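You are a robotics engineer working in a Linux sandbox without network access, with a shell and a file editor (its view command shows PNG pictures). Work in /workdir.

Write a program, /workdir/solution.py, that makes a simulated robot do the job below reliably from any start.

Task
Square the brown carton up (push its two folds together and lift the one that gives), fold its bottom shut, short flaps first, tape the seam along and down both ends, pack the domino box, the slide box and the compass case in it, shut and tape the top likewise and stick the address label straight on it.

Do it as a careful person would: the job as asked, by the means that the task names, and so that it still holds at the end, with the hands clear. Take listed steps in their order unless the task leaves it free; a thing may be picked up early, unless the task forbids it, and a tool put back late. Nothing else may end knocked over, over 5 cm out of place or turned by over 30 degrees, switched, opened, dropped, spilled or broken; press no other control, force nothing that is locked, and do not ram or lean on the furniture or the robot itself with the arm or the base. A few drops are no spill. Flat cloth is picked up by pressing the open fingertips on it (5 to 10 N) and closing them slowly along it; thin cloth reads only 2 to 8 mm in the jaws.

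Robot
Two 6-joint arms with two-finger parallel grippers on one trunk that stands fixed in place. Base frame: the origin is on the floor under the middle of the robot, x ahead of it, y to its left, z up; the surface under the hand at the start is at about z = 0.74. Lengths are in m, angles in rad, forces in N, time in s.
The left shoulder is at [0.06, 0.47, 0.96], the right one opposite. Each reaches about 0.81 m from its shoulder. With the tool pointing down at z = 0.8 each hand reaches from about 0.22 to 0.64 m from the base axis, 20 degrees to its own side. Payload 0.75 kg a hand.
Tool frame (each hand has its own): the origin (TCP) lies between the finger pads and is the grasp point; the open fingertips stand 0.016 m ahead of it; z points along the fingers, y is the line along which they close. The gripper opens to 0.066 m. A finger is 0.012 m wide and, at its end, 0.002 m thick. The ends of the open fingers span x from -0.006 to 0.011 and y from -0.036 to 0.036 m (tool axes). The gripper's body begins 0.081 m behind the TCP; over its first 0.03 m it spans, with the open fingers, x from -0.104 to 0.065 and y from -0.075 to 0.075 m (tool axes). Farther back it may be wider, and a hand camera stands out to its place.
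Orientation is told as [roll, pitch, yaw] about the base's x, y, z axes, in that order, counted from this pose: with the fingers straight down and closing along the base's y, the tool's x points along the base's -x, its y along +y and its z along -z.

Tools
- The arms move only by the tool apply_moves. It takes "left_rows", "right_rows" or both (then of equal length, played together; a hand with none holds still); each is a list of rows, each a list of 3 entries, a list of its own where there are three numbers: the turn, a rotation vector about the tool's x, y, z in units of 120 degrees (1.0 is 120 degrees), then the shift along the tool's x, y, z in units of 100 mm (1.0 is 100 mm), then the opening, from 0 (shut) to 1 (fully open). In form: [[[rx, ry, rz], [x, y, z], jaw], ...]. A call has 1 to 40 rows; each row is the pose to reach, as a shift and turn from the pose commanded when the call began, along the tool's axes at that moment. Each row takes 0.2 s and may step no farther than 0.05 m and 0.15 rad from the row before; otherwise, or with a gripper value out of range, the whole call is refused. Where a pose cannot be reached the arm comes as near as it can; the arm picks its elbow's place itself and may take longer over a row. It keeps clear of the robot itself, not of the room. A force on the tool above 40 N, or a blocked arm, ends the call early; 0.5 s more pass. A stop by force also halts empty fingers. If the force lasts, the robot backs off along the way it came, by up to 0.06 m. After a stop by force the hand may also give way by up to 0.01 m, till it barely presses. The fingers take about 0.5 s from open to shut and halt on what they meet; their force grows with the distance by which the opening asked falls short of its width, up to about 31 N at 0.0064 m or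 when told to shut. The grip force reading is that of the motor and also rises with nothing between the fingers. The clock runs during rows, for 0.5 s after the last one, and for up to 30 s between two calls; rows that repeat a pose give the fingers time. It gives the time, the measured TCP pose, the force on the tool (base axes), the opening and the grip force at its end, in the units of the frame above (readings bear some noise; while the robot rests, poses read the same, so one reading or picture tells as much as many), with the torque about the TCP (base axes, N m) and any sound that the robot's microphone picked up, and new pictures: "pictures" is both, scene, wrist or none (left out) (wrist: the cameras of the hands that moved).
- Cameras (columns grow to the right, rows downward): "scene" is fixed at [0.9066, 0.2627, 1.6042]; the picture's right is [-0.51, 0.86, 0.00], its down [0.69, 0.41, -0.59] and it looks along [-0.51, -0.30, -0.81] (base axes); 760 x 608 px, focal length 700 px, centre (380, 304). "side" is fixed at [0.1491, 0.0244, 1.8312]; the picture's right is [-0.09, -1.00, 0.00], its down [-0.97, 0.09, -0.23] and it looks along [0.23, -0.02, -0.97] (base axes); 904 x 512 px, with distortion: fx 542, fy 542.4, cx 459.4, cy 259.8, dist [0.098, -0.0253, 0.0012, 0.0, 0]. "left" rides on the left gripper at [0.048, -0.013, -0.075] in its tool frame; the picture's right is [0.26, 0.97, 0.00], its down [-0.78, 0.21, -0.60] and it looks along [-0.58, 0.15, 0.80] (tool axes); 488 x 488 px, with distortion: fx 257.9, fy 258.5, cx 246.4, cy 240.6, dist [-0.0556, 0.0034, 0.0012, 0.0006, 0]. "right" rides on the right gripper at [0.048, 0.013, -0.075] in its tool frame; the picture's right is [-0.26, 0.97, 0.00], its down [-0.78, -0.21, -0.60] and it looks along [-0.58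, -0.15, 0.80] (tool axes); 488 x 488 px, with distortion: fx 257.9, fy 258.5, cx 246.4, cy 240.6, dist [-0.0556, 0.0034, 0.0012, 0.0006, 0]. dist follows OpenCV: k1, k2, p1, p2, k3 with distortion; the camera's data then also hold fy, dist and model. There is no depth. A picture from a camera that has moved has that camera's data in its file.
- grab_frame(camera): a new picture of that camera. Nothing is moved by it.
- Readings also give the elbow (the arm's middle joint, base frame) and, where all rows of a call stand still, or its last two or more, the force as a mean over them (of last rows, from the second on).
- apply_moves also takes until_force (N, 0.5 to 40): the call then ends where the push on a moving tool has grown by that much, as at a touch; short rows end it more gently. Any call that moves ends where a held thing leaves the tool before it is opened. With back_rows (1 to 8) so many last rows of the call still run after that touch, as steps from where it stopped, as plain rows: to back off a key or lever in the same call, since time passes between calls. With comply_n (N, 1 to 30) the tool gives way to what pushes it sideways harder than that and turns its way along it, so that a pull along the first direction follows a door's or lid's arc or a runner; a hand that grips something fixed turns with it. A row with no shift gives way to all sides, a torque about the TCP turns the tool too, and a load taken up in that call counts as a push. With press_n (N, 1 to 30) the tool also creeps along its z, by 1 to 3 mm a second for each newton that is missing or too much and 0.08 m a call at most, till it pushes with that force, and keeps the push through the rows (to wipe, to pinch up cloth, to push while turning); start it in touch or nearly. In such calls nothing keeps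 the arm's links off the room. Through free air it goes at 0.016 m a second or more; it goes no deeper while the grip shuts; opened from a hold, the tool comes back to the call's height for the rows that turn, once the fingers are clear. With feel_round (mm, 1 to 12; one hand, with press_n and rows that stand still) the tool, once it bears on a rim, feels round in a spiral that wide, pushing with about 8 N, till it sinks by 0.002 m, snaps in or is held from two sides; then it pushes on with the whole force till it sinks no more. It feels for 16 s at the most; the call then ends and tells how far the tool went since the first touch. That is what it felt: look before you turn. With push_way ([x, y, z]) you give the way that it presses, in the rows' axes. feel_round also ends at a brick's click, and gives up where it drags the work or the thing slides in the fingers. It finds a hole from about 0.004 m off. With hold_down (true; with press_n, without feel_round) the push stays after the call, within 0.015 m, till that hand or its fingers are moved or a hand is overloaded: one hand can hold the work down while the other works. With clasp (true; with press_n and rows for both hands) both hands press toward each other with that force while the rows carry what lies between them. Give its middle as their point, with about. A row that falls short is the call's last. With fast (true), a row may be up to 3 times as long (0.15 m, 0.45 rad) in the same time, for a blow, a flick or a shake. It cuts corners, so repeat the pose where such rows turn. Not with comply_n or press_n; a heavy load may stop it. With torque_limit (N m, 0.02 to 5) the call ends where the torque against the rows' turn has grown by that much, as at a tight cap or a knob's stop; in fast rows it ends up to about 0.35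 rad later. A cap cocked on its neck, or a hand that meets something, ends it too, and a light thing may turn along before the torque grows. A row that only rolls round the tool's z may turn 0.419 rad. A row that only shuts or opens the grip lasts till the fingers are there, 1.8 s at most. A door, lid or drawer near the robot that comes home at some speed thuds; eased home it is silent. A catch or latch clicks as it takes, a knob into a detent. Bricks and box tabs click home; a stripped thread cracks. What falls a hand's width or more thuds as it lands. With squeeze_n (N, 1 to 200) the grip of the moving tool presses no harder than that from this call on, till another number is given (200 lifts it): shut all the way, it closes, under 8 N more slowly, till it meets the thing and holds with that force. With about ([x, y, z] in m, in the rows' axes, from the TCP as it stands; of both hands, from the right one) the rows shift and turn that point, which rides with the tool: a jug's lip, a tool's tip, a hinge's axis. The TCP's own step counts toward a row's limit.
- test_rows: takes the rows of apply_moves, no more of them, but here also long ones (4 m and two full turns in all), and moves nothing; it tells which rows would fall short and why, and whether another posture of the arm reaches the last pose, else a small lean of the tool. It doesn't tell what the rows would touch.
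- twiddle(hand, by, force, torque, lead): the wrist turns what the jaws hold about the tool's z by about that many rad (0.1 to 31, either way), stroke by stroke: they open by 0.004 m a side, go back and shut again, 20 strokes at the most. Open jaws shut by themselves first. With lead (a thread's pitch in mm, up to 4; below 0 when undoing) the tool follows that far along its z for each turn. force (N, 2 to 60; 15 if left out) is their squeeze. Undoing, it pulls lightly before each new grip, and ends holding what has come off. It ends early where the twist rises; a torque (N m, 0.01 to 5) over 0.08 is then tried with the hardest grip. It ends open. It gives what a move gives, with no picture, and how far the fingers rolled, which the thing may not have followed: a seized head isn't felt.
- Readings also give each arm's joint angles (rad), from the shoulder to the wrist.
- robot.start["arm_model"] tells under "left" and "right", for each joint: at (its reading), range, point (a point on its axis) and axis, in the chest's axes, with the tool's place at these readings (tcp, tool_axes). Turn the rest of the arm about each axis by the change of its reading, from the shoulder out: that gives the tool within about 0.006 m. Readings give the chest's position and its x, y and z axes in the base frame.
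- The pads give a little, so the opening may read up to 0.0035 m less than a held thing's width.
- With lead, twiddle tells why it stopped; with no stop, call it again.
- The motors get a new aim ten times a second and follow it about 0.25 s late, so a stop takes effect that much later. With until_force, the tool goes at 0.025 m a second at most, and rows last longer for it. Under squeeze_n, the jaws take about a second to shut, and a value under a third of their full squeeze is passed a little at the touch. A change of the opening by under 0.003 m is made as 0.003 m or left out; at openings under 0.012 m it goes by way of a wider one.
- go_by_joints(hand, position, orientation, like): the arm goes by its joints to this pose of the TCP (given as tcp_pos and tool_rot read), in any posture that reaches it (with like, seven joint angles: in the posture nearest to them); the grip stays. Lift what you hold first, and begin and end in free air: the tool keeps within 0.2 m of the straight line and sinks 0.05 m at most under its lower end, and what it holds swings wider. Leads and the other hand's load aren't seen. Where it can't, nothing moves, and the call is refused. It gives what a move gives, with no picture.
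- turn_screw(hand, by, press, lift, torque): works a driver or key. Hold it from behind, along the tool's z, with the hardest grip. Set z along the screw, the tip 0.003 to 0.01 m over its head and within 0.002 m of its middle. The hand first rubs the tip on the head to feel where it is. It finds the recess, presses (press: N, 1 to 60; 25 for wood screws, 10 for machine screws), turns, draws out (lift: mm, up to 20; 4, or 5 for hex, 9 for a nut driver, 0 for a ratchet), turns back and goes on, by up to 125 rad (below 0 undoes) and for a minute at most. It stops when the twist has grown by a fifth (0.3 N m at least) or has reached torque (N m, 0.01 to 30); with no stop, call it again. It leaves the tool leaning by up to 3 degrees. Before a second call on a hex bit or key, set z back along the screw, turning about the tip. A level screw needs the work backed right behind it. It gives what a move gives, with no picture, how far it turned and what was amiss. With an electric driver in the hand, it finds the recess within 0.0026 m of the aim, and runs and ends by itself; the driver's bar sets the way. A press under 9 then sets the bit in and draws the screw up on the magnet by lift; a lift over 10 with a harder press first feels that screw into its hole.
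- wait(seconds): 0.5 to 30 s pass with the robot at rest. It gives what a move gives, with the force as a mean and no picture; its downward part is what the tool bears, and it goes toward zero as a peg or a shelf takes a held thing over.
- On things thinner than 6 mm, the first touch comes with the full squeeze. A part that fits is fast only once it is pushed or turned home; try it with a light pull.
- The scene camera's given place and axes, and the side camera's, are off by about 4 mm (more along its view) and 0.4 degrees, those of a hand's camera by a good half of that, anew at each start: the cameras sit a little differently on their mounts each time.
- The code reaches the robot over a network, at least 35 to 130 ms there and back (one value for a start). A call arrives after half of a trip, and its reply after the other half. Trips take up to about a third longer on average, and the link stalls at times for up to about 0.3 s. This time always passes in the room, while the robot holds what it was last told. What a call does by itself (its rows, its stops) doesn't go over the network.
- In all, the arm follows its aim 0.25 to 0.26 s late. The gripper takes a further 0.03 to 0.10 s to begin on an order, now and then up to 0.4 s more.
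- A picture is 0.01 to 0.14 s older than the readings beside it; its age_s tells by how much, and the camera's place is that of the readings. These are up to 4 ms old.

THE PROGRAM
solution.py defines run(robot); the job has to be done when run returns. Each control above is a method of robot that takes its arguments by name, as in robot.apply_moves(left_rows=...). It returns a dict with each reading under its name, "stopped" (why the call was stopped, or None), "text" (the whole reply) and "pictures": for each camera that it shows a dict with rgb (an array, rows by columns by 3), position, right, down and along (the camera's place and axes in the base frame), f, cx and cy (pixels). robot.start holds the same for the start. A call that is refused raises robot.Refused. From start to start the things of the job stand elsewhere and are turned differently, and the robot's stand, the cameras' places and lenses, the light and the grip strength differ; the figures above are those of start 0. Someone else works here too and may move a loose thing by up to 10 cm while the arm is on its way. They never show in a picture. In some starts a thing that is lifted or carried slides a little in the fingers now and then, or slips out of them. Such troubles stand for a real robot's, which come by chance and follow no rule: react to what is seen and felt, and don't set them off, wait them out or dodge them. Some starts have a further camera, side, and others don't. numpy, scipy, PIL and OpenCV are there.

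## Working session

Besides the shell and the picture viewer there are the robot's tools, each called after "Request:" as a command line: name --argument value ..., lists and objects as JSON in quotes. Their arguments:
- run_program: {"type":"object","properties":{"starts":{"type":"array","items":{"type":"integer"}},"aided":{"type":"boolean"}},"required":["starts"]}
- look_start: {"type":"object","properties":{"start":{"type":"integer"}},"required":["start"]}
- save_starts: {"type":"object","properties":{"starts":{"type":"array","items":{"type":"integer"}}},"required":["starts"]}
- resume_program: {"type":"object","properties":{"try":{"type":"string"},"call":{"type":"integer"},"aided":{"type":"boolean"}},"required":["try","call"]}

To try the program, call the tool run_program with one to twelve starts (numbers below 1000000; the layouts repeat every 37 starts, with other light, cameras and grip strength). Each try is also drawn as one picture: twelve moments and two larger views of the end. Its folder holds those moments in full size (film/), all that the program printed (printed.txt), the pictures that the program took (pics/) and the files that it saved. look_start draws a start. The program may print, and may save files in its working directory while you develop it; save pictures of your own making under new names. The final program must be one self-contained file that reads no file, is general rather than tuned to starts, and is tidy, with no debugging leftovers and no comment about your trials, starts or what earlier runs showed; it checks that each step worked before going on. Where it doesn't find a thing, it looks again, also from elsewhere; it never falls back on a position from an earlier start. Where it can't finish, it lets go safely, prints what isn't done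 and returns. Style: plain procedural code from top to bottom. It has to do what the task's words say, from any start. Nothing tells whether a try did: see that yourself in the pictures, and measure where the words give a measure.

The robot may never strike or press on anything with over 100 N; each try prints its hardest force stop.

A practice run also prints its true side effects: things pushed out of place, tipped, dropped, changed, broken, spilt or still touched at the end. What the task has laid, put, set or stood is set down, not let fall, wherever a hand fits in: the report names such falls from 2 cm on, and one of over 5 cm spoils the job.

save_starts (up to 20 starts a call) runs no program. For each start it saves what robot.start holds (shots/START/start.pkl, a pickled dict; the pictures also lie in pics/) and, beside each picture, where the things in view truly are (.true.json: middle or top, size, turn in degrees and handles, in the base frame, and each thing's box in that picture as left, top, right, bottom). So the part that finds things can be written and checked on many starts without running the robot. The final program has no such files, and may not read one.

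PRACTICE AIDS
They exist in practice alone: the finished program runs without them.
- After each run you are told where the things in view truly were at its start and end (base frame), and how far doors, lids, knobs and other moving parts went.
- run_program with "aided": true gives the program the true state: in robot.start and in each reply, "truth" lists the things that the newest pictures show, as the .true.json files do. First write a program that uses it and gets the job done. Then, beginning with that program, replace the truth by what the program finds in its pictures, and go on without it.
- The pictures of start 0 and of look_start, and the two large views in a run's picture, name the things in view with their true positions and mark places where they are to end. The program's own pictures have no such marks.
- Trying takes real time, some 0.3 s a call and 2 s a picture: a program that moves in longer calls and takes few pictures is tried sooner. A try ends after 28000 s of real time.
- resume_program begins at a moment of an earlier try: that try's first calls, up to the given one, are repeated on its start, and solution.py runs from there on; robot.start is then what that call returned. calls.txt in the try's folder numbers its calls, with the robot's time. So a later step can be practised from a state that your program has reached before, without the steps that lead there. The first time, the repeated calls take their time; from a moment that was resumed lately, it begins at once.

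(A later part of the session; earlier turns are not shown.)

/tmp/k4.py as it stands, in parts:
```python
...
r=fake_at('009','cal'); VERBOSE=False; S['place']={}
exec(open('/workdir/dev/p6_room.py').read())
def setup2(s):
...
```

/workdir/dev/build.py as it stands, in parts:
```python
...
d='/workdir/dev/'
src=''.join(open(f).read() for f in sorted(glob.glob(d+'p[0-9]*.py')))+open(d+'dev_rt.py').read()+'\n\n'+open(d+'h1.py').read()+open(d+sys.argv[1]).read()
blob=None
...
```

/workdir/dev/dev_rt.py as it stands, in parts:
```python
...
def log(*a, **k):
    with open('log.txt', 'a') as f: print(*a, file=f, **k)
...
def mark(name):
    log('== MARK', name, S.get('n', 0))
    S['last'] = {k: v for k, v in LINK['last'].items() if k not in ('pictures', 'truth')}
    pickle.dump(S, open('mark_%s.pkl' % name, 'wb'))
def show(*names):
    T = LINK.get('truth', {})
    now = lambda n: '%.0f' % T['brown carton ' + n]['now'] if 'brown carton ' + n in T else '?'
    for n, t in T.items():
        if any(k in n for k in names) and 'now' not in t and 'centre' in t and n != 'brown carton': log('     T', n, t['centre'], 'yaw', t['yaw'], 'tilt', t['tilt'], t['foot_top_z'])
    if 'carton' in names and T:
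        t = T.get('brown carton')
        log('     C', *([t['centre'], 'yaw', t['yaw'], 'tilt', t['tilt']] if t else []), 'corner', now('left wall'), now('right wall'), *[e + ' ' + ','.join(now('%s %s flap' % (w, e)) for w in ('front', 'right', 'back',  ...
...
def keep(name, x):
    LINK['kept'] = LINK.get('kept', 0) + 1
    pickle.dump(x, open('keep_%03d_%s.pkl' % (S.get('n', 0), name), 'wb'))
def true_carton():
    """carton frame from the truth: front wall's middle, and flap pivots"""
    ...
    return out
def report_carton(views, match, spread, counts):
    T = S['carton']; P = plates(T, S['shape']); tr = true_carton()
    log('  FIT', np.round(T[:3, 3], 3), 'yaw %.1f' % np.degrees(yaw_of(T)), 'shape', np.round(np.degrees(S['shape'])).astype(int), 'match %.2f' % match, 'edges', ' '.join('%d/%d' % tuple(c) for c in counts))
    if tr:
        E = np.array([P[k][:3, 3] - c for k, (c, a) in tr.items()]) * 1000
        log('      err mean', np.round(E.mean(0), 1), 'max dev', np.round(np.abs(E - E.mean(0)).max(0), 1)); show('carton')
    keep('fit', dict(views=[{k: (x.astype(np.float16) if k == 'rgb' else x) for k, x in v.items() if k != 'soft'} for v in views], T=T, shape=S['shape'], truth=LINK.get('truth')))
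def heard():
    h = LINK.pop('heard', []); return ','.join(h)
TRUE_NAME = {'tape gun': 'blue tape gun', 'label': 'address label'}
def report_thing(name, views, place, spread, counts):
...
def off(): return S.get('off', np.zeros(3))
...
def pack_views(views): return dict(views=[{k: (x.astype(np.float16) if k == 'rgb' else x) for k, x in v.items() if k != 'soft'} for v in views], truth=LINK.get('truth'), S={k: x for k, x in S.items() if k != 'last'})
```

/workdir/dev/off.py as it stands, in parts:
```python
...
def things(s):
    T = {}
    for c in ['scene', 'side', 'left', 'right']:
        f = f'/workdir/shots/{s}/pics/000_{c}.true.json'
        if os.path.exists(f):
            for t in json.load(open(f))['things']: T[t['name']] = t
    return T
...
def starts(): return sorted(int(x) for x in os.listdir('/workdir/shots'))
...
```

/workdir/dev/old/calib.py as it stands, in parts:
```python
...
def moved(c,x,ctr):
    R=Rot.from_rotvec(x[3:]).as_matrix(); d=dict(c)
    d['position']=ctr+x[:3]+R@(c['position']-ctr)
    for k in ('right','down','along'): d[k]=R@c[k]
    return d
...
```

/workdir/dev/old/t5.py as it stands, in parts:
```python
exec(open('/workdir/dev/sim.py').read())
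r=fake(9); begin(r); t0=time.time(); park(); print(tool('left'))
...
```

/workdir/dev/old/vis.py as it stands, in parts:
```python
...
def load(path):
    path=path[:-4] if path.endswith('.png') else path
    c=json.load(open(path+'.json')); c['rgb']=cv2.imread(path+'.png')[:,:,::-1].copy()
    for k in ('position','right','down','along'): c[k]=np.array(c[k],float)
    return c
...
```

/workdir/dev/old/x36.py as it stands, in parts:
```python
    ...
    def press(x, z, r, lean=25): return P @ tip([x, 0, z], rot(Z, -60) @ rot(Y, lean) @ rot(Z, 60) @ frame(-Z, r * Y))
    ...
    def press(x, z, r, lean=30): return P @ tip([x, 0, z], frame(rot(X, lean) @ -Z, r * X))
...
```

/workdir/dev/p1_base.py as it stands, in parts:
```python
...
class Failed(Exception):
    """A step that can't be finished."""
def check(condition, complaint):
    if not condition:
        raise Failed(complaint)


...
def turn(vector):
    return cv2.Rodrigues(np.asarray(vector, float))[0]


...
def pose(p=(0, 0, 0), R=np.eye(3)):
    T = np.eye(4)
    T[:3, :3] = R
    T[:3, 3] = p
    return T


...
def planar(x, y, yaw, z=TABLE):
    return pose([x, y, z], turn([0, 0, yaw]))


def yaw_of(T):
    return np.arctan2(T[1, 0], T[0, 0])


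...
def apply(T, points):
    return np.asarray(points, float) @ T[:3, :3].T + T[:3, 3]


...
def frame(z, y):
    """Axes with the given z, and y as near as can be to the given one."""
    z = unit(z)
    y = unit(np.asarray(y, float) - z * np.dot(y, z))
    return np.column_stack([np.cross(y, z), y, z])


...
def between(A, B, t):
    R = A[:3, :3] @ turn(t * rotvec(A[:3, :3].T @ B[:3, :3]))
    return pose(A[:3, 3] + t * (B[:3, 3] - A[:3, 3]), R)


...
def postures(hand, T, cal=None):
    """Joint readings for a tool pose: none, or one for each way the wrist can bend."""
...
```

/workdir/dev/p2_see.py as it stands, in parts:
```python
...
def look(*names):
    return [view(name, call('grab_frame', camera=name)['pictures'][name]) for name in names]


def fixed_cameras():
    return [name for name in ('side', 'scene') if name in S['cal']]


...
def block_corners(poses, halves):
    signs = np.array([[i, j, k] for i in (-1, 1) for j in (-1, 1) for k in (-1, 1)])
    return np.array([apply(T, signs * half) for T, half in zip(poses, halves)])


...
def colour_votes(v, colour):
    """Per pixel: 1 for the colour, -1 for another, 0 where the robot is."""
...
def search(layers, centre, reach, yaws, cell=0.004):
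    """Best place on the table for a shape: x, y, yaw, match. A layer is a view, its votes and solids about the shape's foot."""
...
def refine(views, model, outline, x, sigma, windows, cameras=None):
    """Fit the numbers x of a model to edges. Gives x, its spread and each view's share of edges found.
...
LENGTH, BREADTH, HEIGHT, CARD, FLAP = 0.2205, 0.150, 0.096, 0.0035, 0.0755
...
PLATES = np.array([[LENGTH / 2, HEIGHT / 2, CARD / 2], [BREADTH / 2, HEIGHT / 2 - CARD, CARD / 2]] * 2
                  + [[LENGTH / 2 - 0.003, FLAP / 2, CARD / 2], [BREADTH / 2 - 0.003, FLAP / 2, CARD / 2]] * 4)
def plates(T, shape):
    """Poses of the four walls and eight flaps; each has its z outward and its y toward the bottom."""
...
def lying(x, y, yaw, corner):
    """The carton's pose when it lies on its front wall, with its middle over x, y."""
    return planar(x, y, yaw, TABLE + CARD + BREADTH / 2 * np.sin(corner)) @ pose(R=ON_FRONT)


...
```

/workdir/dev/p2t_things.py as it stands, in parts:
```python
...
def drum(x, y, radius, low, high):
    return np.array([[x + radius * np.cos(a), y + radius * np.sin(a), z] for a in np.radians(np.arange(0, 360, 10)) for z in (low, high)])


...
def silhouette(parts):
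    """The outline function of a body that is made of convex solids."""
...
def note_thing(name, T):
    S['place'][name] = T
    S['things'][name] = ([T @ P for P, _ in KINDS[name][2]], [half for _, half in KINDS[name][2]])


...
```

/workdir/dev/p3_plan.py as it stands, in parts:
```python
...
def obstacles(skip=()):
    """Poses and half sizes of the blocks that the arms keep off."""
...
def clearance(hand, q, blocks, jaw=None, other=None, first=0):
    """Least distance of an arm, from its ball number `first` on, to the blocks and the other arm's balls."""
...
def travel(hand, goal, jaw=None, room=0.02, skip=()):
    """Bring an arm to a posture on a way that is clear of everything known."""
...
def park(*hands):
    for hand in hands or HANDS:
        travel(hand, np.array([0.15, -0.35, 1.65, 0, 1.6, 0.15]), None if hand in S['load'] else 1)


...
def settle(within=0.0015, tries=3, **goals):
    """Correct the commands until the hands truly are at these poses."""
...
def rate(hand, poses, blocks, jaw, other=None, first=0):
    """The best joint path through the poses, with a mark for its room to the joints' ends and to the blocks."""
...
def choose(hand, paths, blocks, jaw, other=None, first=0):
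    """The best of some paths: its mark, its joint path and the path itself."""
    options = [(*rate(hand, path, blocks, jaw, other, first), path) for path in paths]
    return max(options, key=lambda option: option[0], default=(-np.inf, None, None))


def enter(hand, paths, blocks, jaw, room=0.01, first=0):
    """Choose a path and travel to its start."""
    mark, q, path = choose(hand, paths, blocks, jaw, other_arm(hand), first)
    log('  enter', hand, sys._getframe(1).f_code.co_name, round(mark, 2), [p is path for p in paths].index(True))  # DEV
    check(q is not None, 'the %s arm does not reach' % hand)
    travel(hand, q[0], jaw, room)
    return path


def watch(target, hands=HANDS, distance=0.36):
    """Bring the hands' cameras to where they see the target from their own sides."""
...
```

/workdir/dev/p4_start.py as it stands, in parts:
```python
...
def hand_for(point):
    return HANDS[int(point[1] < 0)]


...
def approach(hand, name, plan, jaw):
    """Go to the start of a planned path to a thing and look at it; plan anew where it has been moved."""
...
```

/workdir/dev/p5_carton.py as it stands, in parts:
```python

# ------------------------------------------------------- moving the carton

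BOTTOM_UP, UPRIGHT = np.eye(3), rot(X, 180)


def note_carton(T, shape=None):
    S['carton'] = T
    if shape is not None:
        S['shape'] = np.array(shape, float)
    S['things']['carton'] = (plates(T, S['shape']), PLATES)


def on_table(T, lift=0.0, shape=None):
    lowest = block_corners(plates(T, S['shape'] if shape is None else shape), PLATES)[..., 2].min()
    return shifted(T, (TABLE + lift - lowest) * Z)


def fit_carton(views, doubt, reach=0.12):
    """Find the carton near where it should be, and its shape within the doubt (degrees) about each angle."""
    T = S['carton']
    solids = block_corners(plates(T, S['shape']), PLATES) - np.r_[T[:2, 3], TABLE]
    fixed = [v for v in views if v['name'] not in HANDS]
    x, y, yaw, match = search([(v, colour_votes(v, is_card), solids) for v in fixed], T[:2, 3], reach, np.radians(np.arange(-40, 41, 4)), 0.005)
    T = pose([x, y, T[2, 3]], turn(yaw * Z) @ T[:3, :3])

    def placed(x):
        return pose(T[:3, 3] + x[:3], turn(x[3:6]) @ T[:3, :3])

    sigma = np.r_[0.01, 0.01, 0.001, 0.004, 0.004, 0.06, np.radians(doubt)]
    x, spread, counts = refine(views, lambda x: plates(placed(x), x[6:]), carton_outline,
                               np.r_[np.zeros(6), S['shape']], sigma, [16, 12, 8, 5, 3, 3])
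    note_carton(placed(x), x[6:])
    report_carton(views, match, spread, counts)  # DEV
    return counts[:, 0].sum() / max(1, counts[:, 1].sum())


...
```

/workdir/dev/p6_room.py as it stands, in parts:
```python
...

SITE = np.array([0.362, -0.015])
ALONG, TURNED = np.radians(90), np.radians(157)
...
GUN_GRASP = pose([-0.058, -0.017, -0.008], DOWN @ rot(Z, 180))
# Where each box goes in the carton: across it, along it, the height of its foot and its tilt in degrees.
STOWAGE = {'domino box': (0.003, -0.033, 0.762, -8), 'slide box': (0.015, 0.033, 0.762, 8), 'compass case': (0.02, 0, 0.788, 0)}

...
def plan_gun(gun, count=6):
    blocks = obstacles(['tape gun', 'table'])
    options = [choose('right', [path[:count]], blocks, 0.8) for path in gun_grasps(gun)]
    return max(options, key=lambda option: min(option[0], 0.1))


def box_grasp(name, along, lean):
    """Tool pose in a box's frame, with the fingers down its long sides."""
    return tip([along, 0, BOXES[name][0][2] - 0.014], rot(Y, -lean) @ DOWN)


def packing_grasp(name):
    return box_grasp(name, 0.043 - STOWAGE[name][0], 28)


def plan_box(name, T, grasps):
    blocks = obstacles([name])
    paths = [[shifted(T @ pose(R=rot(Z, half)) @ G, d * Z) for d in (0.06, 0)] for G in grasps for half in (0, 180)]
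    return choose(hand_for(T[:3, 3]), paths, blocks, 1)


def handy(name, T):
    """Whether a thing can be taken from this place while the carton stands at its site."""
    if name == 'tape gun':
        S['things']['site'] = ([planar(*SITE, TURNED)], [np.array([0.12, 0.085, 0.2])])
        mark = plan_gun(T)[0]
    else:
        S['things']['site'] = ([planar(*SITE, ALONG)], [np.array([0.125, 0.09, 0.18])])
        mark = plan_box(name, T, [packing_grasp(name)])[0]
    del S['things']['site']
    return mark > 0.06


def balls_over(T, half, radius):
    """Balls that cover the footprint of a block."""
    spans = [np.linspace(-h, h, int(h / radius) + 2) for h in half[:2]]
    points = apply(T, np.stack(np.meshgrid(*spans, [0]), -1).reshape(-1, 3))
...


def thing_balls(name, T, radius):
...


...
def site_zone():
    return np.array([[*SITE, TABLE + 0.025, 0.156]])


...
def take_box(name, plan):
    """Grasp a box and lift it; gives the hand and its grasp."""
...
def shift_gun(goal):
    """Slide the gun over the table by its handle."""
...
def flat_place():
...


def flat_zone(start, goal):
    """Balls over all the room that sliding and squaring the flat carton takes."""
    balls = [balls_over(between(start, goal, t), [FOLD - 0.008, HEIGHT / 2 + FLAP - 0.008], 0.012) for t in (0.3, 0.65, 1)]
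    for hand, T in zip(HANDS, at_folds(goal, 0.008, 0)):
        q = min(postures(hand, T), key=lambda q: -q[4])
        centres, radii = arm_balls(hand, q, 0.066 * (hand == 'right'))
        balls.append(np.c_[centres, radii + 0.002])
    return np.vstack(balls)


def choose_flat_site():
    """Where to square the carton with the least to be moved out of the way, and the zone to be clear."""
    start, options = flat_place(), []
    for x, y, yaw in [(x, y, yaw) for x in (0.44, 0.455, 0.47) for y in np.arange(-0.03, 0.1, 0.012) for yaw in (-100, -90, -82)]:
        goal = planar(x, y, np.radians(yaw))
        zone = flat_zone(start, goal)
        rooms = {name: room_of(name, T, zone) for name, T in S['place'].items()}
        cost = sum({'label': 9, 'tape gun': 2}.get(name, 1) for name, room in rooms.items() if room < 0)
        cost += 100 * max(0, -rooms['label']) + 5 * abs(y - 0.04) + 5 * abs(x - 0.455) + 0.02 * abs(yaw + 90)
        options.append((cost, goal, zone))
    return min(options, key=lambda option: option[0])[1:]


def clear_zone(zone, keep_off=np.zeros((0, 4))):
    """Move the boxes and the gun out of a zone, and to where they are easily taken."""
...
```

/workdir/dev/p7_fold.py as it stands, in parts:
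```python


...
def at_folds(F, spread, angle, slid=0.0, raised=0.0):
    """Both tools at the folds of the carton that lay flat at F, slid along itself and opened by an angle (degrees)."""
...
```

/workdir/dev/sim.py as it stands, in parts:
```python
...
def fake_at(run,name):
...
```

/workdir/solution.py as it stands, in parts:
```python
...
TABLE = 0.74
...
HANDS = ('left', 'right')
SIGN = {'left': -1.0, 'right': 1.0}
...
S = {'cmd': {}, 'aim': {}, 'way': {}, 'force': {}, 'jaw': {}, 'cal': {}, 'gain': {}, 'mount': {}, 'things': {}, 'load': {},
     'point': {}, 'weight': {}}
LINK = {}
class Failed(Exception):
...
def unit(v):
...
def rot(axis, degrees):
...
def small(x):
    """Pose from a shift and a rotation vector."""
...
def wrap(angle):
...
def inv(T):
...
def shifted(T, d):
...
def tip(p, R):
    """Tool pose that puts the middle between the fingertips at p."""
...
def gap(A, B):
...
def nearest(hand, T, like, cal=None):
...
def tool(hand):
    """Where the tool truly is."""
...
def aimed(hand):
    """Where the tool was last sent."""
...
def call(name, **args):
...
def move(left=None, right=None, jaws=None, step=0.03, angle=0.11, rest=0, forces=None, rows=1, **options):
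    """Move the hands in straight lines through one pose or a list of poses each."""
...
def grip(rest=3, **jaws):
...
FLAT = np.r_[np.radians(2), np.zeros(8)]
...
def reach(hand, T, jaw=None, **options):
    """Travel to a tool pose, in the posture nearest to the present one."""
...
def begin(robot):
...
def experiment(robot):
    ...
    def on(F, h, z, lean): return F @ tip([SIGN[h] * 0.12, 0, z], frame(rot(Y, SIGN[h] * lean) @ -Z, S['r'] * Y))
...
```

```bash
cd /workdir/dev; python3 - <<'E'
s=open('p5_carton.py').read()
s=s[:s.index('def fit_carton(')]
s+='''def fit_carton(views, T, shape, doubt, reach=0.0):
    """Fit the carton's pose, and its shape within the doubt (degrees) about each angle; with a reach, search for it first."""
    if reach:
        solids = block_corners(plates(T, shape), PLATES) - np.r_[T[:2, 3], TABLE]
        layers = [(v, colour_votes(v, is_card), solids) for v in views if v['name'] not in HANDS]
        x, y, yaw, _ = search(layers, T[:2, 3], reach, np.radians(np.arange(-44, 45, 4)), 0.005)
        T = pose([x, y, T[2, 3]], turn(yaw * Z) @ T[:3, :3])

    def placed(x):
        return pose(T[:3, 3] + x[:3], turn(x[3:6]) @ T[:3, :3])

    sigma = np.r_[0.01, 0.01, 0.001, 0.004, 0.004, 0.06, np.radians(doubt)]
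    x, spread, counts = refine(views, lambda x: plates(placed(x), x[6:]), carton_outline, np.r_[np.zeros(6), shape], sigma,
                               [16, 12, 8, 5, 3, 3])
    report_carton(views, placed(x), x[6:], spread, counts)  # DEV
    return counts[:, 0].sum() / (counts[:, 1].sum() + 20), placed(x), x[6:]


def see_carton(doubt=(2,) + (4,) * 8, guesses=(), least=0.45):
    """Look at the carton from where the hands are and note how it is. Gives the share of its edges that were found."""
    views = look(*fixed_cameras(), *HANDS)
    best = fit_carton(views, S['carton'], S['shape'], doubt)
    for T, shape in [(S['carton'], S['shape']), *guesses]:
        if best[0] < 0.6:
            best = max(best, fit_carton(views, T, shape, doubt, 0.13), key=lambda fit: fit[0])
    keep('fit', pack_views(views))  # DEV
    if best[0] > least:
        note_carton(*best[1:])
    return best[0]


def find_carton(doubt=(6,) + (6,) * 8, guesses=()):
    """Stand back and look at the carton from both sides."""
    for distance in (0.36, 0.45):
        watch(S['carton'][:3, 3], distance=distance)
        if see_carton(doubt, guesses) > 0.45:
            return
    raise Failed('the carton is not as it should be')


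def meet_carton(prepare, doubt=(2,) + (4,) * 8):
    """Let the hands go to the carton and look at it; begin anew where it has been moved. Gives the hands' paths."""
    for _ in range(4):
        before = S['carton']
        paths = prepare()
        if see_carton(doubt) < 0.3:
            find_carton()
            continue
        distance, angle = gap(before, S['carton'])
        if distance < 0.012 and angle < 0.08:
            change = S['carton'] @ inv(before)
            change = planar(*(S['carton'] - planar(0, 0, yaw_of(change)) @ before)[:2, 3], yaw_of(change), 0)
            return [[change @ T for T in path] for path in paths]
    raise Failed('the carton does not stay in place')


def deck():
    """Frame on the middle of the carton's upper opening: x across it away from the robot, y along it to the left."""
    T = S['carton']
    return pose(T[:3, 3] + (HEIGHT / 2 + CARD / 2) * Z, frame(Z, T[:3, 0] * np.sign(T[:3, 0] @ [-0.5, 1, 0])))


def upper_flaps():
    """Plate numbers of the upper flaps: near, far, right and left."""
    normals = plates(S['carton'], S['shape'])[:4, :3, 2] @ deck()[:3, :2]
    return (4 if S['carton'][2, 2] > 0 else 8) + np.c_[normals.argmin(0), normals.argmax(0)].ravel()


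def set_flaps(flaps, angles):
    shape = S['shape'].copy()
    shape[np.array(flaps) - 3] = np.radians(angles)
    note_carton(S['carton'], shape)


def around(*touched):
    """The obstacles without these plates of the carton."""
    poses, halves = obstacles(['carton'])
    return tuple(np.concatenate([a, np.delete(b, touched, 0)]) for a, b in zip((poses, halves), S['things']['carton']))
'''
s=s.replace("BOTTOM_UP, UPRIGHT = np.eye(3), rot(X, 180)\n\n\n","").replace("------------------------------------------------------- moving the carton","------------------------------------------------------ finding the carton")
open('p5_carton.py','w').write(s)
s=open('dev_rt.py').read()
a=s.index('def report_carton'); b=s.index('def heard')
s=s[:a]+'''def report_carton(views, T, shape, spread, counts):
    P = plates(T, shape); tr = true_carton(); e = ''
    if tr:
        C = np.array([c for c, a in tr.values()]) + off()
        E = min((np.array([P[k - k % 4 + (k + r) % 4][:3, 3] for k in tr]) - C for r in (0, 2)), key=lambda E: np.abs(E).sum()) * 1000
        e = 'err %s dev %s' % (np.round(E.mean(0)).astype(int), np.round(np.abs(E - E.mean(0)).max(0)).astype(int))
    log('  FIT', np.round(T[:3, 3], 3), 'yaw %.0f' % np.degrees(yaw_of(T)), ','.join('%.0f' % a for a in np.degrees(shape)), '%.2f' % (counts[:, 0].sum() / (counts[:, 1].sum() + 20)), ' '.join('%d/%d' % tuple(c) for c in counts), e)
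'''+s[b:]
open('dev_rt.py','w').write(s)
s=open('p6_room.py').read()
s=s.replace('''def packing_grasp(name):
    return box_grasp(name, 0.043 - STOWAGE[name][0], 28)
''','''def plan_packing(name, T):
    options = [(plan_box(name, T, [box_grasp(name, 0.043 - STOWAGE[name][0], lean)]), lean) for lean in (28, 22, 34)]
    return max(options, key=lambda option: min(option[0][0], 0.15))[0]
''').replace("plan_box(name, T, [packing_grasp(name)])[0]","plan_packing(name, T)[0]")
s=s.replace("np.arange(-0.03, 0.1, 0.012)","np.arange(-0.078, 0.1, 0.012)").replace("100 * max(0, -rooms['label'])","300 * max(0, 0.008 - rooms['label'])")
s=s.replace('''    for hand, T in zip(HANDS, at_folds''','''    balls.append(balls_over(goal @ pose([slide_of(goal) - BREADTH / 2, 0, 0]), [LENGTH / 2, HEIGHT / 2 + FLAP - 0.008], 0.012))
    for hand, T in zip(HANDS, at_folds''')
open('p6_room.py','w').write(s)
E
cat >> p7_fold.py <<'E'


def slide_of(F):
    """How far the carton is pushed along itself while it opens, to stay in the right arm's reach."""
    return max(0.03, F[1, 3] + 0.085)


def hold_wall(wall, roll, along, depth=0.084):
    """Tool pose that pinches a wall, by way of the open flap at the end to which its y points."""
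    return wall @ tip([along, HEIGHT / 2 + FLAP - depth, 0], frame(-Y, roll * Z))


def plan_standing():
    """The best way for one hand to take the open carton by a long wall and stand it at the site, bottom up."""
    square = np.r_[np.pi / 2, S['shape'][1:]]
    before, after = plates(S['carton'], S['shape']), plates(np.eye(4), square)
    blocks, options = obstacles(['carton']), []
    for wall in (k for k in (0, 2) if before[k, 2, 3] > TABLE + 0.05):
        hanging = before[wall] @ inv(after[wall])
        goal = min((on_table(planar(*SITE, yaw), 0, square) for yaw in (ALONG, -ALONG)), key=lambda T: gap(T, hanging)[1])
        way = [on_table(between(hanging, goal, t), 0.025, square) for t in np.linspace(0, 1, int(gap(hanging, goal)[1] / 0.25) + 3)]
        for hand in HANDS:
            paths = [[hold_wall(before[wall], roll, along, depth) for depth in (-0.015, 0.04, 0.084)]
                     + [hold_wall(T @ after[wall], roll, along) for T in way + [goal]]
                     + [hold_wall(goal @ after[wall], roll, along, -0.012)]
                     for roll in (1, -1) for along in (0, -0.035, 0.035, -0.06, 0.06)]
            options.append((*choose(hand, paths, blocks, 0.5), hand, goal))
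    log([round(o[0], 2) for o in options])  # DEV
    return max(options, key=lambda option: option[0])
E
cat > /tmp/k5.py <<'E'
exec(open('/tmp/k4.py').read().split("if __name__")[0]); exec(open('/workdir/dev/p5_carton.py').read()); exec(open('/workdir/dev/p7_fold.py').read())
S['things']={'board':([pose([0.74, 0, 0.84], rot(Y, 30))], [np.array([0.07, 0.4, 0.2])])}
for x in (0.44,0.455,0.47):
  for yaw in (-100,-90,-82):
    out=[]
    for y in (-0.078,-0.04,0,0.045,0.09):
        F=planar(x,y,np.radians(yaw)); sl=slide_of(F)
        P=[at_folds(F,0.008,0)]+[at_folds(F,0,t,sl*np.clip((t-20)/50,0,1)) for t in (15,30,50,70,90)]
        ml=rate('left',[p[0] for p in P],obstacles(['table']),0)[0]; mr=rate('right',[p[1] for p in P]+[at_folds(F,0,t,sl)[1] for t in (110,131)],obstacles(['table']),1)[0]
        c=np.radians(76); m=apply(F,[sl-0.075+0.075*np.cos(c),0,0]); note_carton(lying(*m[:2],np.radians(yaw),c),np.r_[c,np.zeros(8)])
        o=plan_standing(); del S['things']['carton']
        out.append('%5.2f %5.2f | %5.2f %s'%(ml,mr,o[0],o[3][0]))
    print(x,yaw,*out,sep='  || ')
E
python3 /tmp/k5.py
```

```text
0.44  || -100  ||  0.35  0.46 |  -inf l  ||  0.39  0.44 |  -inf l  ||  0.41  0.46 |  -inf l  ||  0.43  0.46 |  -inf l  ||  0.45  0.46 |  -inf l
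0.44  || -90  ||  0.46  0.46 |  -inf l  ||  0.46  0.42 |  -inf l  ||  0.46  0.42 |  -inf l  ||  0.46  0.42 |  -inf l  ||  0.46  0.41 |  -inf l
0.44  || -82  ||  0.41  0.46 |  -inf l  ||  0.42  0.41 |  -inf l  ||  0.43  0.38 |  -inf l  ||  0.44  0.35 |  -inf l  ||  0.46  0.31 |  -inf l
0.455  || -100  ||  0.31  0.46 |  -inf l  ||  0.36  0.37 |  -inf l  ||  0.38  0.40 |  -inf l  ||  0.40  0.43 |  -inf l  ||  0.42  0.45 |  -inf l
0.455  || -90  ||  0.45  0.45 |  -inf l  ||  0.46  0.36 |  -inf l  ||  0.46  0.36 |  -inf l  ||  0.46  0.35 |  -inf l  ||  0.46  0.35 |  -inf l
0.455  || -82  ||  0.44  0.45 |  -inf l  ||  0.45  0.34 |  -inf l  ||  0.46  0.31 |  -inf l  ||  0.46  0.27 |  -inf l  ||  0.46  0.19 |  -inf l
0.47  || -100  ||  0.27  0.40 |  -inf l  ||  0.31  0.30 |  -inf l  ||  0.33  0.33 |  -inf l  ||  0.36  0.36 |  -inf l  ||  0.38  0.39 |  -inf l
0.47  || -90  ||  0.42  0.39 |  -inf l  ||  0.45  0.27 |  -inf l  ||  0.45  0.27 |  -inf l  ||  0.45  0.27 |  -inf l  ||  0.45  0.27 |  -inf l
0.47  || -82  ||  0.46  0.39 |  -inf l  ||  0.46  0.25 |  -inf l  ||  0.46  0.16 |  -inf l  ||  0.46  -inf |  -inf l  ||  0.46  -inf |  -inf l
```

```bash
cd /workdir/dev; cat > /tmp/k6.py <<'E'
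exec(open('/tmp/k4.py').read().split("if __name__")[0]); exec(open('/workdir/dev/p5_carton.py').read()); exec(open('/workdir/dev/p7_fold.py').read())
st=pickle.load(open(glob.glob('/workdir/runs/024*/mark_seen.pkl')[0],'rb')); print(st['carton'].round(3),np.degrees(st['shape']).round())
S['things']={'board':([pose([0.74, 0, 0.84], rot(Y, 30))], [np.array([0.07, 0.4, 0.2])])}
note_carton(st['carton'],st['shape'])
square = np.r_[np.pi / 2, S['shape'][1:]]
before, after = plates(S['carton'], S['shape']), plates(np.eye(4), square); wall=2
hanging = before[wall] @ inv(after[wall])
for site in ((0.35,-0.02),SITE):
  goal = min((on_table(planar(*site, yaw), 0, square) for yaw in (ALONG, -ALONG)), key=lambda T: gap(T, hanging)[1])
  way = [on_table(between(hanging, goal, t), 0.025, square) for t in np.linspace(0, 1, int(gap(hanging, goal)[1] / 0.25) + 3)]
  for hand,roll,along in (('right',-1,0.07),('right',-1,-0.07),('right',-1,0),('right',1,0.07),('left',1,-0.07),('left',-1,-0.07)):
    p=[hold_wall(before[wall], roll, along, depth) for depth in (-0.015, 0.04, 0.084)]+ [hold_wall(T @ after[wall], roll, along) for T in way + [goal]]+ [hold_wall(goal @ after[wall], roll, along, -0.012)]
    print(hand,roll,along,rate(hand,p,obstacles(['carton']),0.5)[0],p[2][:3,3],p[-2][:3,3])
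    if site is SITE:
      for T in p[0],p[2],p[7],p[-2],p[-1]:
        print('    ',*[np.degrees(q).round() for q in postures(hand,T)])
E
python3 /tmp/k6.py
```

```text
[[ 0.014  0.003 -1.     0.447]
 [-1.    -0.    -0.014 -0.051]
 [-0.     1.     0.003  0.816]
 [ 0.     0.     0.     1.   ]] [76. -0. -1.  1. -1.  0.  0. -0.  0.]
right -1 0.07 -inf [0.3909 0.0019 0.8907] [0.4267 0.052  0.919 ]
right -1 -0.07 0.24844935132924456 [ 0.3928 -0.138   0.8906] [ 0.4267 -0.088   0.919 ]
right -1 0 -inf [ 0.3919 -0.0681  0.8906] [ 0.4267 -0.018   0.919 ]
right 1 0.07 -inf [ 0.391  -0.0021  0.8907] [0.4267 0.048  0.919 ]
left 1 -0.07 -inf [ 0.3929 -0.142   0.8906] [ 0.4267 -0.092   0.919 ]
left -1 -0.07 -inf [ 0.3928 -0.138   0.8906] [ 0.4267 -0.088   0.919 ]
right -1 0.07 -inf [0.3909 0.0019 0.8907] [0.4387 0.057  0.919 ]
     [ 86.  49.  88. -93.  86.  48.] [  86.   49.   88.   87.  -86. -132.]
     [  74.   51.   82. -101.   78.   46.] [  74.   51.   82.   79.  -78. -134.]
     [ 66.  42.  48. -41.  73. -17.] [ 66.  42.  48. 139. -73. 163.]
    
    
right -1 -0.07 0.10332001090404704 [ 0.3928 -0.138   0.8906] [ 0.4387 -0.083   0.919 ]
     [ 83.  35. 123. -96.  87.  69.] [  83.   35.  123.   84.  -87. -111.]
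     [  67.   37.  117. -110.   80.   67.] [  67.   37.  117.   70.  -80. -113.]
     [ 58.  15.  92. -46.  55. -10.] [ 58.  15.  92. 134. -55. 170.]
     [ 45.  42.  53.   1.  85. -44.] [  45.   42.   53. -179.  -85.  136.]
     [ 45.  46.  27.   1. 107. -44.] [  45.   46.   27. -179. -107.  136.]
right -1 0 -inf [ 0.3919 -0.0681  0.8906] [ 0.4387 -0.013   0.919 ]
     [ 85.  41. 107. -94.  87.  59.] [  85.   41.  107.   86.  -86. -121.]
     [  71.   43.  101. -105.   79.   57.] [  71.   43.  101.   75.  -79. -123.]
     [ 62.  26.  74. -44.  62. -12.] [ 62.  26.  74. 136. -62. 168.]
    
    
right 1 0.07 -inf [ 0.391  -0.0021  0.8907] [0.4387 0.053  0.919 ]
     [  85.   48.   89.  -93.   86. -132.] [ 85.  48.  89.  87. -86.  48.]
     [  74.   51.   83. -101.   78. -134.] [ 74.  51.  83.  79. -78.  46.]
     [ 66.  41.  50. -41.  72. 163.] [ 66.  41.  50. 139. -72. -17.]
    
    
left 1 -0.07 -inf [ 0.3929 -0.142   0.8906] [ 0.4387 -0.087   0.919 ]
    
    
    
    
    
left -1 -0.07 -inf [ 0.3928 -0.138   0.8906] [ 0.4387 -0.083   0.919 ]
    
    
    
    
    
```

```bash
cd /workdir/dev; python3 - <<'E'
s=open('p7_fold.py').read()
s=s[:s.index('def hold_wall(')]+'''def hold_wall(wall, roll, along, depth=0.084, skew=0):
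    """Tool pose that pinches a wall, by way of the open flap at the end to which its y points."""
    return wall @ tip([along, HEIGHT / 2 + FLAP - depth, 0], rot(Z, skew * np.sign(along)) @ frame(-Y, roll * Z))


def plan_standing():
    """The best way for the right hand to take the open carton by its upper wall and stand it bottom up."""
    square = np.r_[np.pi / 2, S['shape'][1:]]
    before = plates(S['carton'], S['shape'])
    wall = 0 if before[0, 2, 3] > before[2, 2, 3] else 2
    before, after = before[wall], plates(np.eye(4), square)[wall]
    hanging = before @ inv(after)
    goal = min((on_table(planar(*STAND, yaw), 0, square) for yaw in (ALONG, -ALONG)), key=lambda T: gap(T, hanging)[1])
    way = [on_table(between(hanging, goal, t), 0.025, square) for t in np.linspace(0, 1, int(gap(hanging, goal)[1] / 0.25) + 3)]
    paths = [[hold_wall(before, roll, along, depth, skew) for depth, skew in ((-0.015, -15), (0.04, -8), (0.084, 0))]
             + [hold_wall(T @ after, roll, along) for T in way + [goal]]
             + [hold_wall(goal @ after, roll, along, depth, skew) for depth, skew in ((0.04, -8), (-0.012, -18))]
             for roll in (1, -1) for along in np.array([0.04, 0.06, 0.075]) * -np.sign(before[1, 0])]
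    return paths, goal
'''
open('p7_fold.py','w').write(s)
s=open('p6_room.py').read()
s=s.replace("SITE = np.array([0.362, -0.015])","SITE, STAND = np.array([0.362, -0.015]), np.array([0.35, -0.025])")
open('p6_room.py','w').write(s)
s=open('/tmp/k5.py').read()
s=s.replace("o=plan_standing();","pp=plan_standing()[0]; o=choose('right',pp,obstacles(['carton']),0.5);").replace("o[3][0]","[p is o[2] for p in pp].index(True)").replace("'||","'|")
s=s.replace("print(x,yaw,*out,sep='  || ')","print(x,yaw,*out,sep=' || ')")
open('/tmp/k5.py','w').write(s)
E
python3 /tmp/k5.py
```

```text
0.44 || -100 ||  0.35  0.46 | -0.02 3 ||  0.39  0.44 | -0.07 3 ||  0.41  0.46 | -0.23 3 ||  0.43  0.46 | -0.40 3 ||  0.45  0.46 | -0.41 5
0.44 || -90 ||  0.46  0.46 |  0.05 3 ||  0.46  0.42 |  0.05 3 ||  0.46  0.42 |  0.05 3 ||  0.46  0.42 |  0.05 3 ||  0.46  0.41 |  0.05 3
0.44 || -82 ||  0.41  0.46 |  0.33 5 ||  0.42  0.41 |  0.37 5 ||  0.43  0.38 |  0.44 4 ||  0.44  0.35 |  0.44 3 ||  0.46  0.31 |  0.44 3
0.455 || -100 ||  0.31  0.46 |  0.31 3 ||  0.36  0.37 |  0.25 3 ||  0.38  0.40 |  0.10 3 ||  0.40  0.43 | -0.07 3 ||  0.42  0.45 | -0.24 3
0.455 || -90 ||  0.45  0.45 |  0.38 3 ||  0.46  0.36 |  0.38 3 ||  0.46  0.36 |  0.38 3 ||  0.46  0.35 |  0.38 3 ||  0.46  0.35 |  0.38 3
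0.455 || -82 ||  0.44  0.45 |  0.44 3 ||  0.45  0.34 |  0.44 3 ||  0.46  0.31 |  0.44 3 ||  0.46  0.27 |  0.44 3 ||  0.46  0.19 |  0.44 3
0.47 || -100 ||  0.27  0.40 |  0.44 3 ||  0.31  0.30 |  0.45 4 ||  0.33  0.33 |  0.43 3 ||  0.36  0.36 |  0.26 3 ||  0.38  0.39 |  0.09 3
0.47 || -90 ||  0.42  0.39 |  0.44 3 ||  0.45  0.27 |  0.44 3 ||  0.45  0.27 |  0.44 3 ||  0.45  0.27 |  0.44 3 ||  0.45  0.27 |  0.44 3
0.47 || -82 ||  0.46  0.39 |  0.44 3 ||  0.46  0.25 |  0.44 3 ||  0.46  0.16 |  0.44 3 ||  0.46  -inf |  0.43 3 ||  0.46  -inf |  0.43 3
```

```bash
cd /workdir/dev; python3 - <<'E'
s=open('p6_room.py').read()
s=s.replace('''    for x, y, yaw in [(x, y, yaw) for x in (0.44, 0.455, 0.47) for y in np.arange(-0.078, 0.1, 0.012) for yaw in (-100, -90, -82)]:''','''    for x, y, yaw in [(x, y, yaw) for x, yaw in ((0.458, -90), (0.47, -90), (0.455, -82), (0.44, -82)) for y in np.arange(-0.08, 0.1, 0.01)]:''').replace("abs(x - 0.455)","abs(x - 0.458)")
s=s.replace("    return np.array([[*SITE, TABLE + 0.025, 0.156]])","    return np.vstack([[*SITE, TABLE + 0.025, 0.156], balls_over(planar(*STAND, ALONG), [0.13, 0.078], 0.012)])")
open('p6_room.py','w').write(s)
E
cat >> p7_fold.py <<'E'


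def push(rows=4, **forces):
    """Change the forces with which the hands press."""
    return move(forces=forces, rows=rows)


def slide_flat():
    """Drag the flat carton to its site, under the fingertips of both hands."""
    goal = S['flat site']

    def prepare():
        start, paths = flat_place(), []
        for hand in HANDS:
            holds_ = [tip([SIGN[hand] * x, 0, 0], rot(Z, swing_) @ frame(rot(Y, SIGN[hand] * lean) @ -Z, roll * Y))
                      for x, lean, swing_ in ((0.12, 0, 0), (0.12, 12, 0), (0.15, 12, 0), (0.155, 20, -30 * SIGN[hand])) for roll in (1, -1)]
            options = [[shifted(F @ H, z * Z) for F, z in ((start, 0.05), (start, 0.007), (goal, 0.007), (goal, 0.05))] for H in holds_]
            paths.append(enter(hand, options, obstacles(['table', 'carton']), 1))
        return paths

    for _ in range(4):
        distance, angle = gap(flat_place(), goal)
        if distance < 0.007 and angle < 0.04:
            return
        paths = meet_carton(prepare, np.zeros(9))
        move(*(path[1] for path in paths), step=0.01)
        push(left=-6 * Z, right=-6 * Z)
        ends = [goal @ inv(flat_place()) @ path[1] for path in paths]
        push(3, **{hand: min(2.5, 150 * gap(path[1], end)[0]) * unit(end[:3, 3] - path[1][:3, 3]) - 6 * Z
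                   for hand, path, end in zip(HANDS, paths, ends)})
        move(*ends, step=0.007)
        move(*(shifted(end, 0.06 * Z) for end in ends), forces={hand: np.zeros(3) for hand in HANDS}, step=0.012)
        note_carton(goal @ inv(flat_place()) @ S['carton'])
        if see_carton(np.zeros(9)) < 0.45:
            find_carton(np.zeros(9))
    raise Failed('the flat carton does not slide')


def opened(F, slid, angle):
    """Pose and shape of the carton that lay flat at F."""
    a = np.radians(angle)
    return lying(*apply(F, [slid + BREADTH / 2 * (np.cos(a) - 1), 0, 0])[:2], yaw_of(F), a), np.r_[a, np.zeros(8)]


def square_up():
    """Push the two folds together, lift the right one, and bend the corners past square so that they stay."""
    for _ in range(4):
        angle = 0 if S['shape'][0] < 0.15 else np.degrees(S['shape'][0])
        if angle > 62:
            return
        if angle == 0:
            slide_flat()

        def laid():
            return flat_place() @ pose([BREADTH / 2 * (1 - np.cos(S['shape'][0])), 0, 0])

        def prepare():
            poses = at_folds(laid(), 0.009, angle)
            return [enter(hand, [[shifted(T, 0.06 * Z), T]], obstacles(['table', 'carton']), jaw, 0.008)
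                    for hand, T, jaw in zip(HANDS, poses, (0, 1))]

        left, right = (path[1] for path in meet_carton(prepare, np.r_[2 * (angle > 0), np.zeros(8)]))
        F = laid()
        u, slide = F[:3, 0], slide_of(F)
        move(shifted(left, 0.017 * Z), shifted(right, 0.018 * Z), step=0.015)
        settle(0.001, left=shifted(left, 0.017 * Z), right=shifted(right, 0.018 * Z))
        move(left, right, step=0.006)
        settle(0.0007, left=left, right=right)
        for force, raised in ((3, 0), (14, 0), (14, 0.012)) if angle == 0 else ((2, 0),):
            move(*at_folds(F, 0, angle, 0, raised), step=0.004, rows=5, forces={'left': force * u, 'right': -force * u})
            peek()  # DEV
        for low, high, force in ((7, 15, 8), (15, 40, 3), (40, 65, 2), (65, 90, 1)):
            if high > angle:
                way = [at_folds(F, 0, a, slide * np.clip((a - max(15, angle)) / (80 - max(15, angle)), 0, 1))
                       for a in np.linspace(max(low, angle), high, 5)[1:]]
                move(*map(list, zip(*way)), step=0.008, forces={'left': force * u, 'right': -force * u})
                peek()  # DEV
        move(left=shifted(aimed('left'), 0.02 * Z - 0.025 * u), forces={'left': np.zeros(3)}, step=0.01)
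        move(left=shifted(aimed('left'), 0.14 * Z - 0.06 * u))
        top, last = aimed('right'), 90
        for a, force in ((110, 12), (131, 5), (110, 3), (92, 0)):
            move(right=[shifted(top, BREADTH * (np.cos(b) * u + (np.sin(b) - 1) * Z)) for b in np.radians(np.linspace(last, a, 5)[1:])],
                 step=0.008, forces={'right': -force * Z - u})
            last = a
            peek()  # DEV
        move(right=shifted(aimed('right'), 0.015 * u + 0.04 * Z), step=0.01, forces={'right': np.zeros(3)})
        note_carton(*opened(F, slide, 76))
        find_carton((12,) + (2,) * 8, [opened(F, slide / 2, a) for a in (2, 30, 55, 100)])
    raise Failed('the carton does not stay open')


def stand_up():
    """Stand the open carton on the edges of its top flaps."""
    for _ in range(3):
        if S['carton'][2, 2] > 0.9:
            return
        park('left')
        (path,) = meet_carton(lambda: [enter('right', plan_standing()[0], obstacles(['carton']), 0.5, 0.012)])
        fallen, goal = (S['carton'], S['shape']), plan_standing()[1]
        move(right=path[1:3], step=0.012)
        settle(right=path[2])
        grip(right=0)
        if move(right=path[3], step=0.01) and move(right=path[4:-3], step=0.015, angle=0.06):
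            move(right=path[-3], step=0.005)
        peek()  # DEV
        grip(right=0.4)
        move(right=path[-2:], step=0.012)
        note_carton(goal)
        find_carton((8,) + (4,) * 8, [fallen])
    raise Failed('the carton does not stand')


# ------------------------------------------------------ shutting the flaps

def own_side(hand):
    """The deck, turned so that its y points to the hand's end and its x to the long flap that this hand folds."""
    return deck() @ pose(R=rot(Z, 90 + 90 * SIGN[hand]))


def on_short(hand, roll, angle, lean, radius=0.048, x=0.0):
    """Fingertips on the outside of the short flap at the hand's end, side by side across the carton."""
    a, R = np.radians(angle), frame(rot(X, -lean) @ -Z, roll * X)
    normal = np.array([0, np.cos(a), np.sin(a)])
    point = np.array([x, (LENGTH + CARD) / 2 - radius * np.sin(a), radius * np.cos(a) - 1.5 * CARD])
    return own_side(hand) @ tip(point + normal * (CARD / 2 + 0.0055 * abs(normal @ R[:, 0])), R)


def on_long(hand, roll, angle):
    """Closed fingertips on the outside of the hand's long flap."""
    a, R = np.radians(angle), rot(Z, np.interp(angle, [0, 50], [-15, 0])) @ frame(rot(X, -48) @ -Z, roll * X)
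    point = [(BREADTH + CARD) / 2 - 0.056 * np.sin(a) + 0.005 * np.cos(a), 0.02, 0.056 * np.cos(a) + 0.006 * np.sin(a) - CARD / 2]
    return own_side(hand) @ tip(point, R)


def forked(roll, angle, radius=-0.002, back=0.0):
    """The right hand's fingers either side of the near flap; the inner one keeps the short flap down."""
    R = frame(rot(X, -40) @ -Z, roll * X)
    hinge = own_side('right') @ pose([(BREADTH + CARD) / 2, 0, -CARD / 2], rot(Y, -angle))
    return hinge @ tip(np.array([0, 0.078, radius]) - back * R[:, 2], R)


def fold_first_flap():
    """Hold the near wall with the left hand, and square the corners by folding in the right short flap."""
    def prepare():
        wall = deck() @ pose([-(BREADTH + CARD) / 2, 0, -(HEIGHT + CARD) / 2], np.column_stack([Y, Z, X]))
        wall[:3, 3] = plates(S['carton'], S['shape'])[upper_flaps()[0] % 4, :3, 3]
        paths = [[hold_wall(wall, roll, 0.05, depth) for depth in (-0.015, 0.04, 0.084)] for roll in (1, -1)]
        return [enter('left', paths, obstacles(['carton']), 0.5, 0.012)]

    (pinch,) = meet_carton(prepare)
    near, _, right, _ = upper_flaps()
    move(left=pinch[1:], step=0.012)
    settle(left=pinch[2])
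    grip(left=0)
    shape = np.r_[np.pi / 2, S['shape'][1:]]
    square = plates(S['carton'], S['shape'])[near % 4] @ inv(plates(np.eye(4), shape)[near % 4])
    goal = planar(*SITE, min((ALONG, -ALONG), key=lambda yaw: abs(wrap(yaw - yaw_of(square)))), square[2, 3])
    change = goal @ inv(planar(*square[:2, 3], yaw_of(square), square[2, 3]))
    move(left=[shifted(pinch[2], 0.004 * Z), shifted(change @ pinch[2], 0.004 * Z), change @ pinch[2]], step=0.008, angle=0.05)
    note_carton(change @ square, shape)
    peek()  # DEV
    paths = [[on_short('right', roll, a, 40, 0.055, 0.028) for a in (-38, -10, 5, 25)]
             + [on_short('right', roll, a, 44, 0.043) for a in (45, 70, 90, 110, 120)] for roll in (1, -1)]
    path = enter('right', paths, around(right, right % 4), 1, 0.012, 14)
    move(right=path[1:4], step=0.005)
    peek()  # DEV
    move(right=path[4], jaws={'right': 0.3}, step=0.006)
    move(right=path[5:], step=0.006)
    peek()  # DEV
    call('wait', seconds=8)
    move(right=path[-2:3:-1] + [shifted(path[4], 0.04 * Z - 0.02 * deck()[:3, 1])], step=0.012)
    set_flaps([right], [75])
    grip(left=0.5)
    move(left=change @ pinch[0], step=0.02)
    peek()  # DEV


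def fold_other_flaps():
    """Fold in the left short flap, then both long flaps over the short ones, and crease them."""
    near, far, right, left = upper_flaps()

    def prepare():
        forks = [[forked(roll, 0, 0.06)] + [forked(roll, a) for a in (0, 18, 36, 54, 20)] + [forked(roll, 20, back=0.1)] for roll in (1, -1)]
        shorts = [[on_short('left', roll, a, 48, 0.05, 0.02) for a in (-28, 0, 20, 45, 70, 90, 108)] for roll in (1, -1)]
        return [enter('left', shorts, around(left, left % 4), 0, 0.012, 14), enter('right', forks, obstacles(['carton']), 0.4, 0.008)]

    short, fork = meet_carton(prepare, (3,) + (8,) * 8)
    move(right=fork[1], step=0.01)
    grip(right=0)
    move(left=short[1:], step=0.006)
    peek()  # DEV
    move(right=fork[2:5], step=0.006, angle=0.05)
    peek()  # DEV
    move(left=[short[-2], shifted(short[-2], 0.06 * Z + 0.06 * deck()[:3, 1])], step=0.012)
    set_flaps([near, right, left], [50, 90, 90])
    see_carton((2,) + (6,) * 8)
    path = enter('left', [[on_long('left', roll, a) for a in (-24, 0, 20, 40, 60, 75, 90)] for roll in (1, -1)], around(far, far % 4), 0, 0.008, 14)
    move(left=path[1:4], step=0.006)
    peek()  # DEV
    move(left=path[4:], step=0.006)
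    push(3, left=-10 * Z)
    peek()  # DEV
    move(right=fork[5], step=0.006, angle=0.05)
    grip(right=0.35)
    move(right=fork[6], step=0.01)
    set_flaps([near, far], [25, 90])
    see_carton((2,) + (6,) * 8)
    path = enter('right', [[on_long('right', roll, a) for a in (0, 20, 40, 60, 75, 90)] for roll in (1, -1)], around(near, near % 4), 0, 0.008, 14)
    move(right=path[1:], step=0.006)
    push(3, right=-10 * Z)
    peek()  # DEV
    call('wait', seconds=30)
    move(*(shifted(aimed(hand), 0.07 * Z - 0.03 * SIGN[hand] * Y) for hand in HANDS), forces={hand: np.zeros(3) for hand in HANDS}, step=0.01)
    set_flaps([near, far], [53, 53])


def shut_flaps():
    glance()
    clear_zone(site_zone())
    fold_first_flap()
    fold_other_flaps()
    find_carton((2,) + (10,) * 8)
    angles = np.degrees(S['shape'][upper_flaps() - 3])
    check(np.all(angles > [35, 35, 70, 70]), 'the flaps are not folded in')
E
cat > p8_tape.py <<'E'


# ------------------------------------------------ turning the carton about

CORNER = np.array([LENGTH / 2 + CARD, BREADTH / 2 + CARD])


def round_edge(point, out, up, lean, roll, back=0.0):
    """Open jaws astride an edge of the carton; the fingers lean from along the edge (0) to square on it (90 degrees)."""
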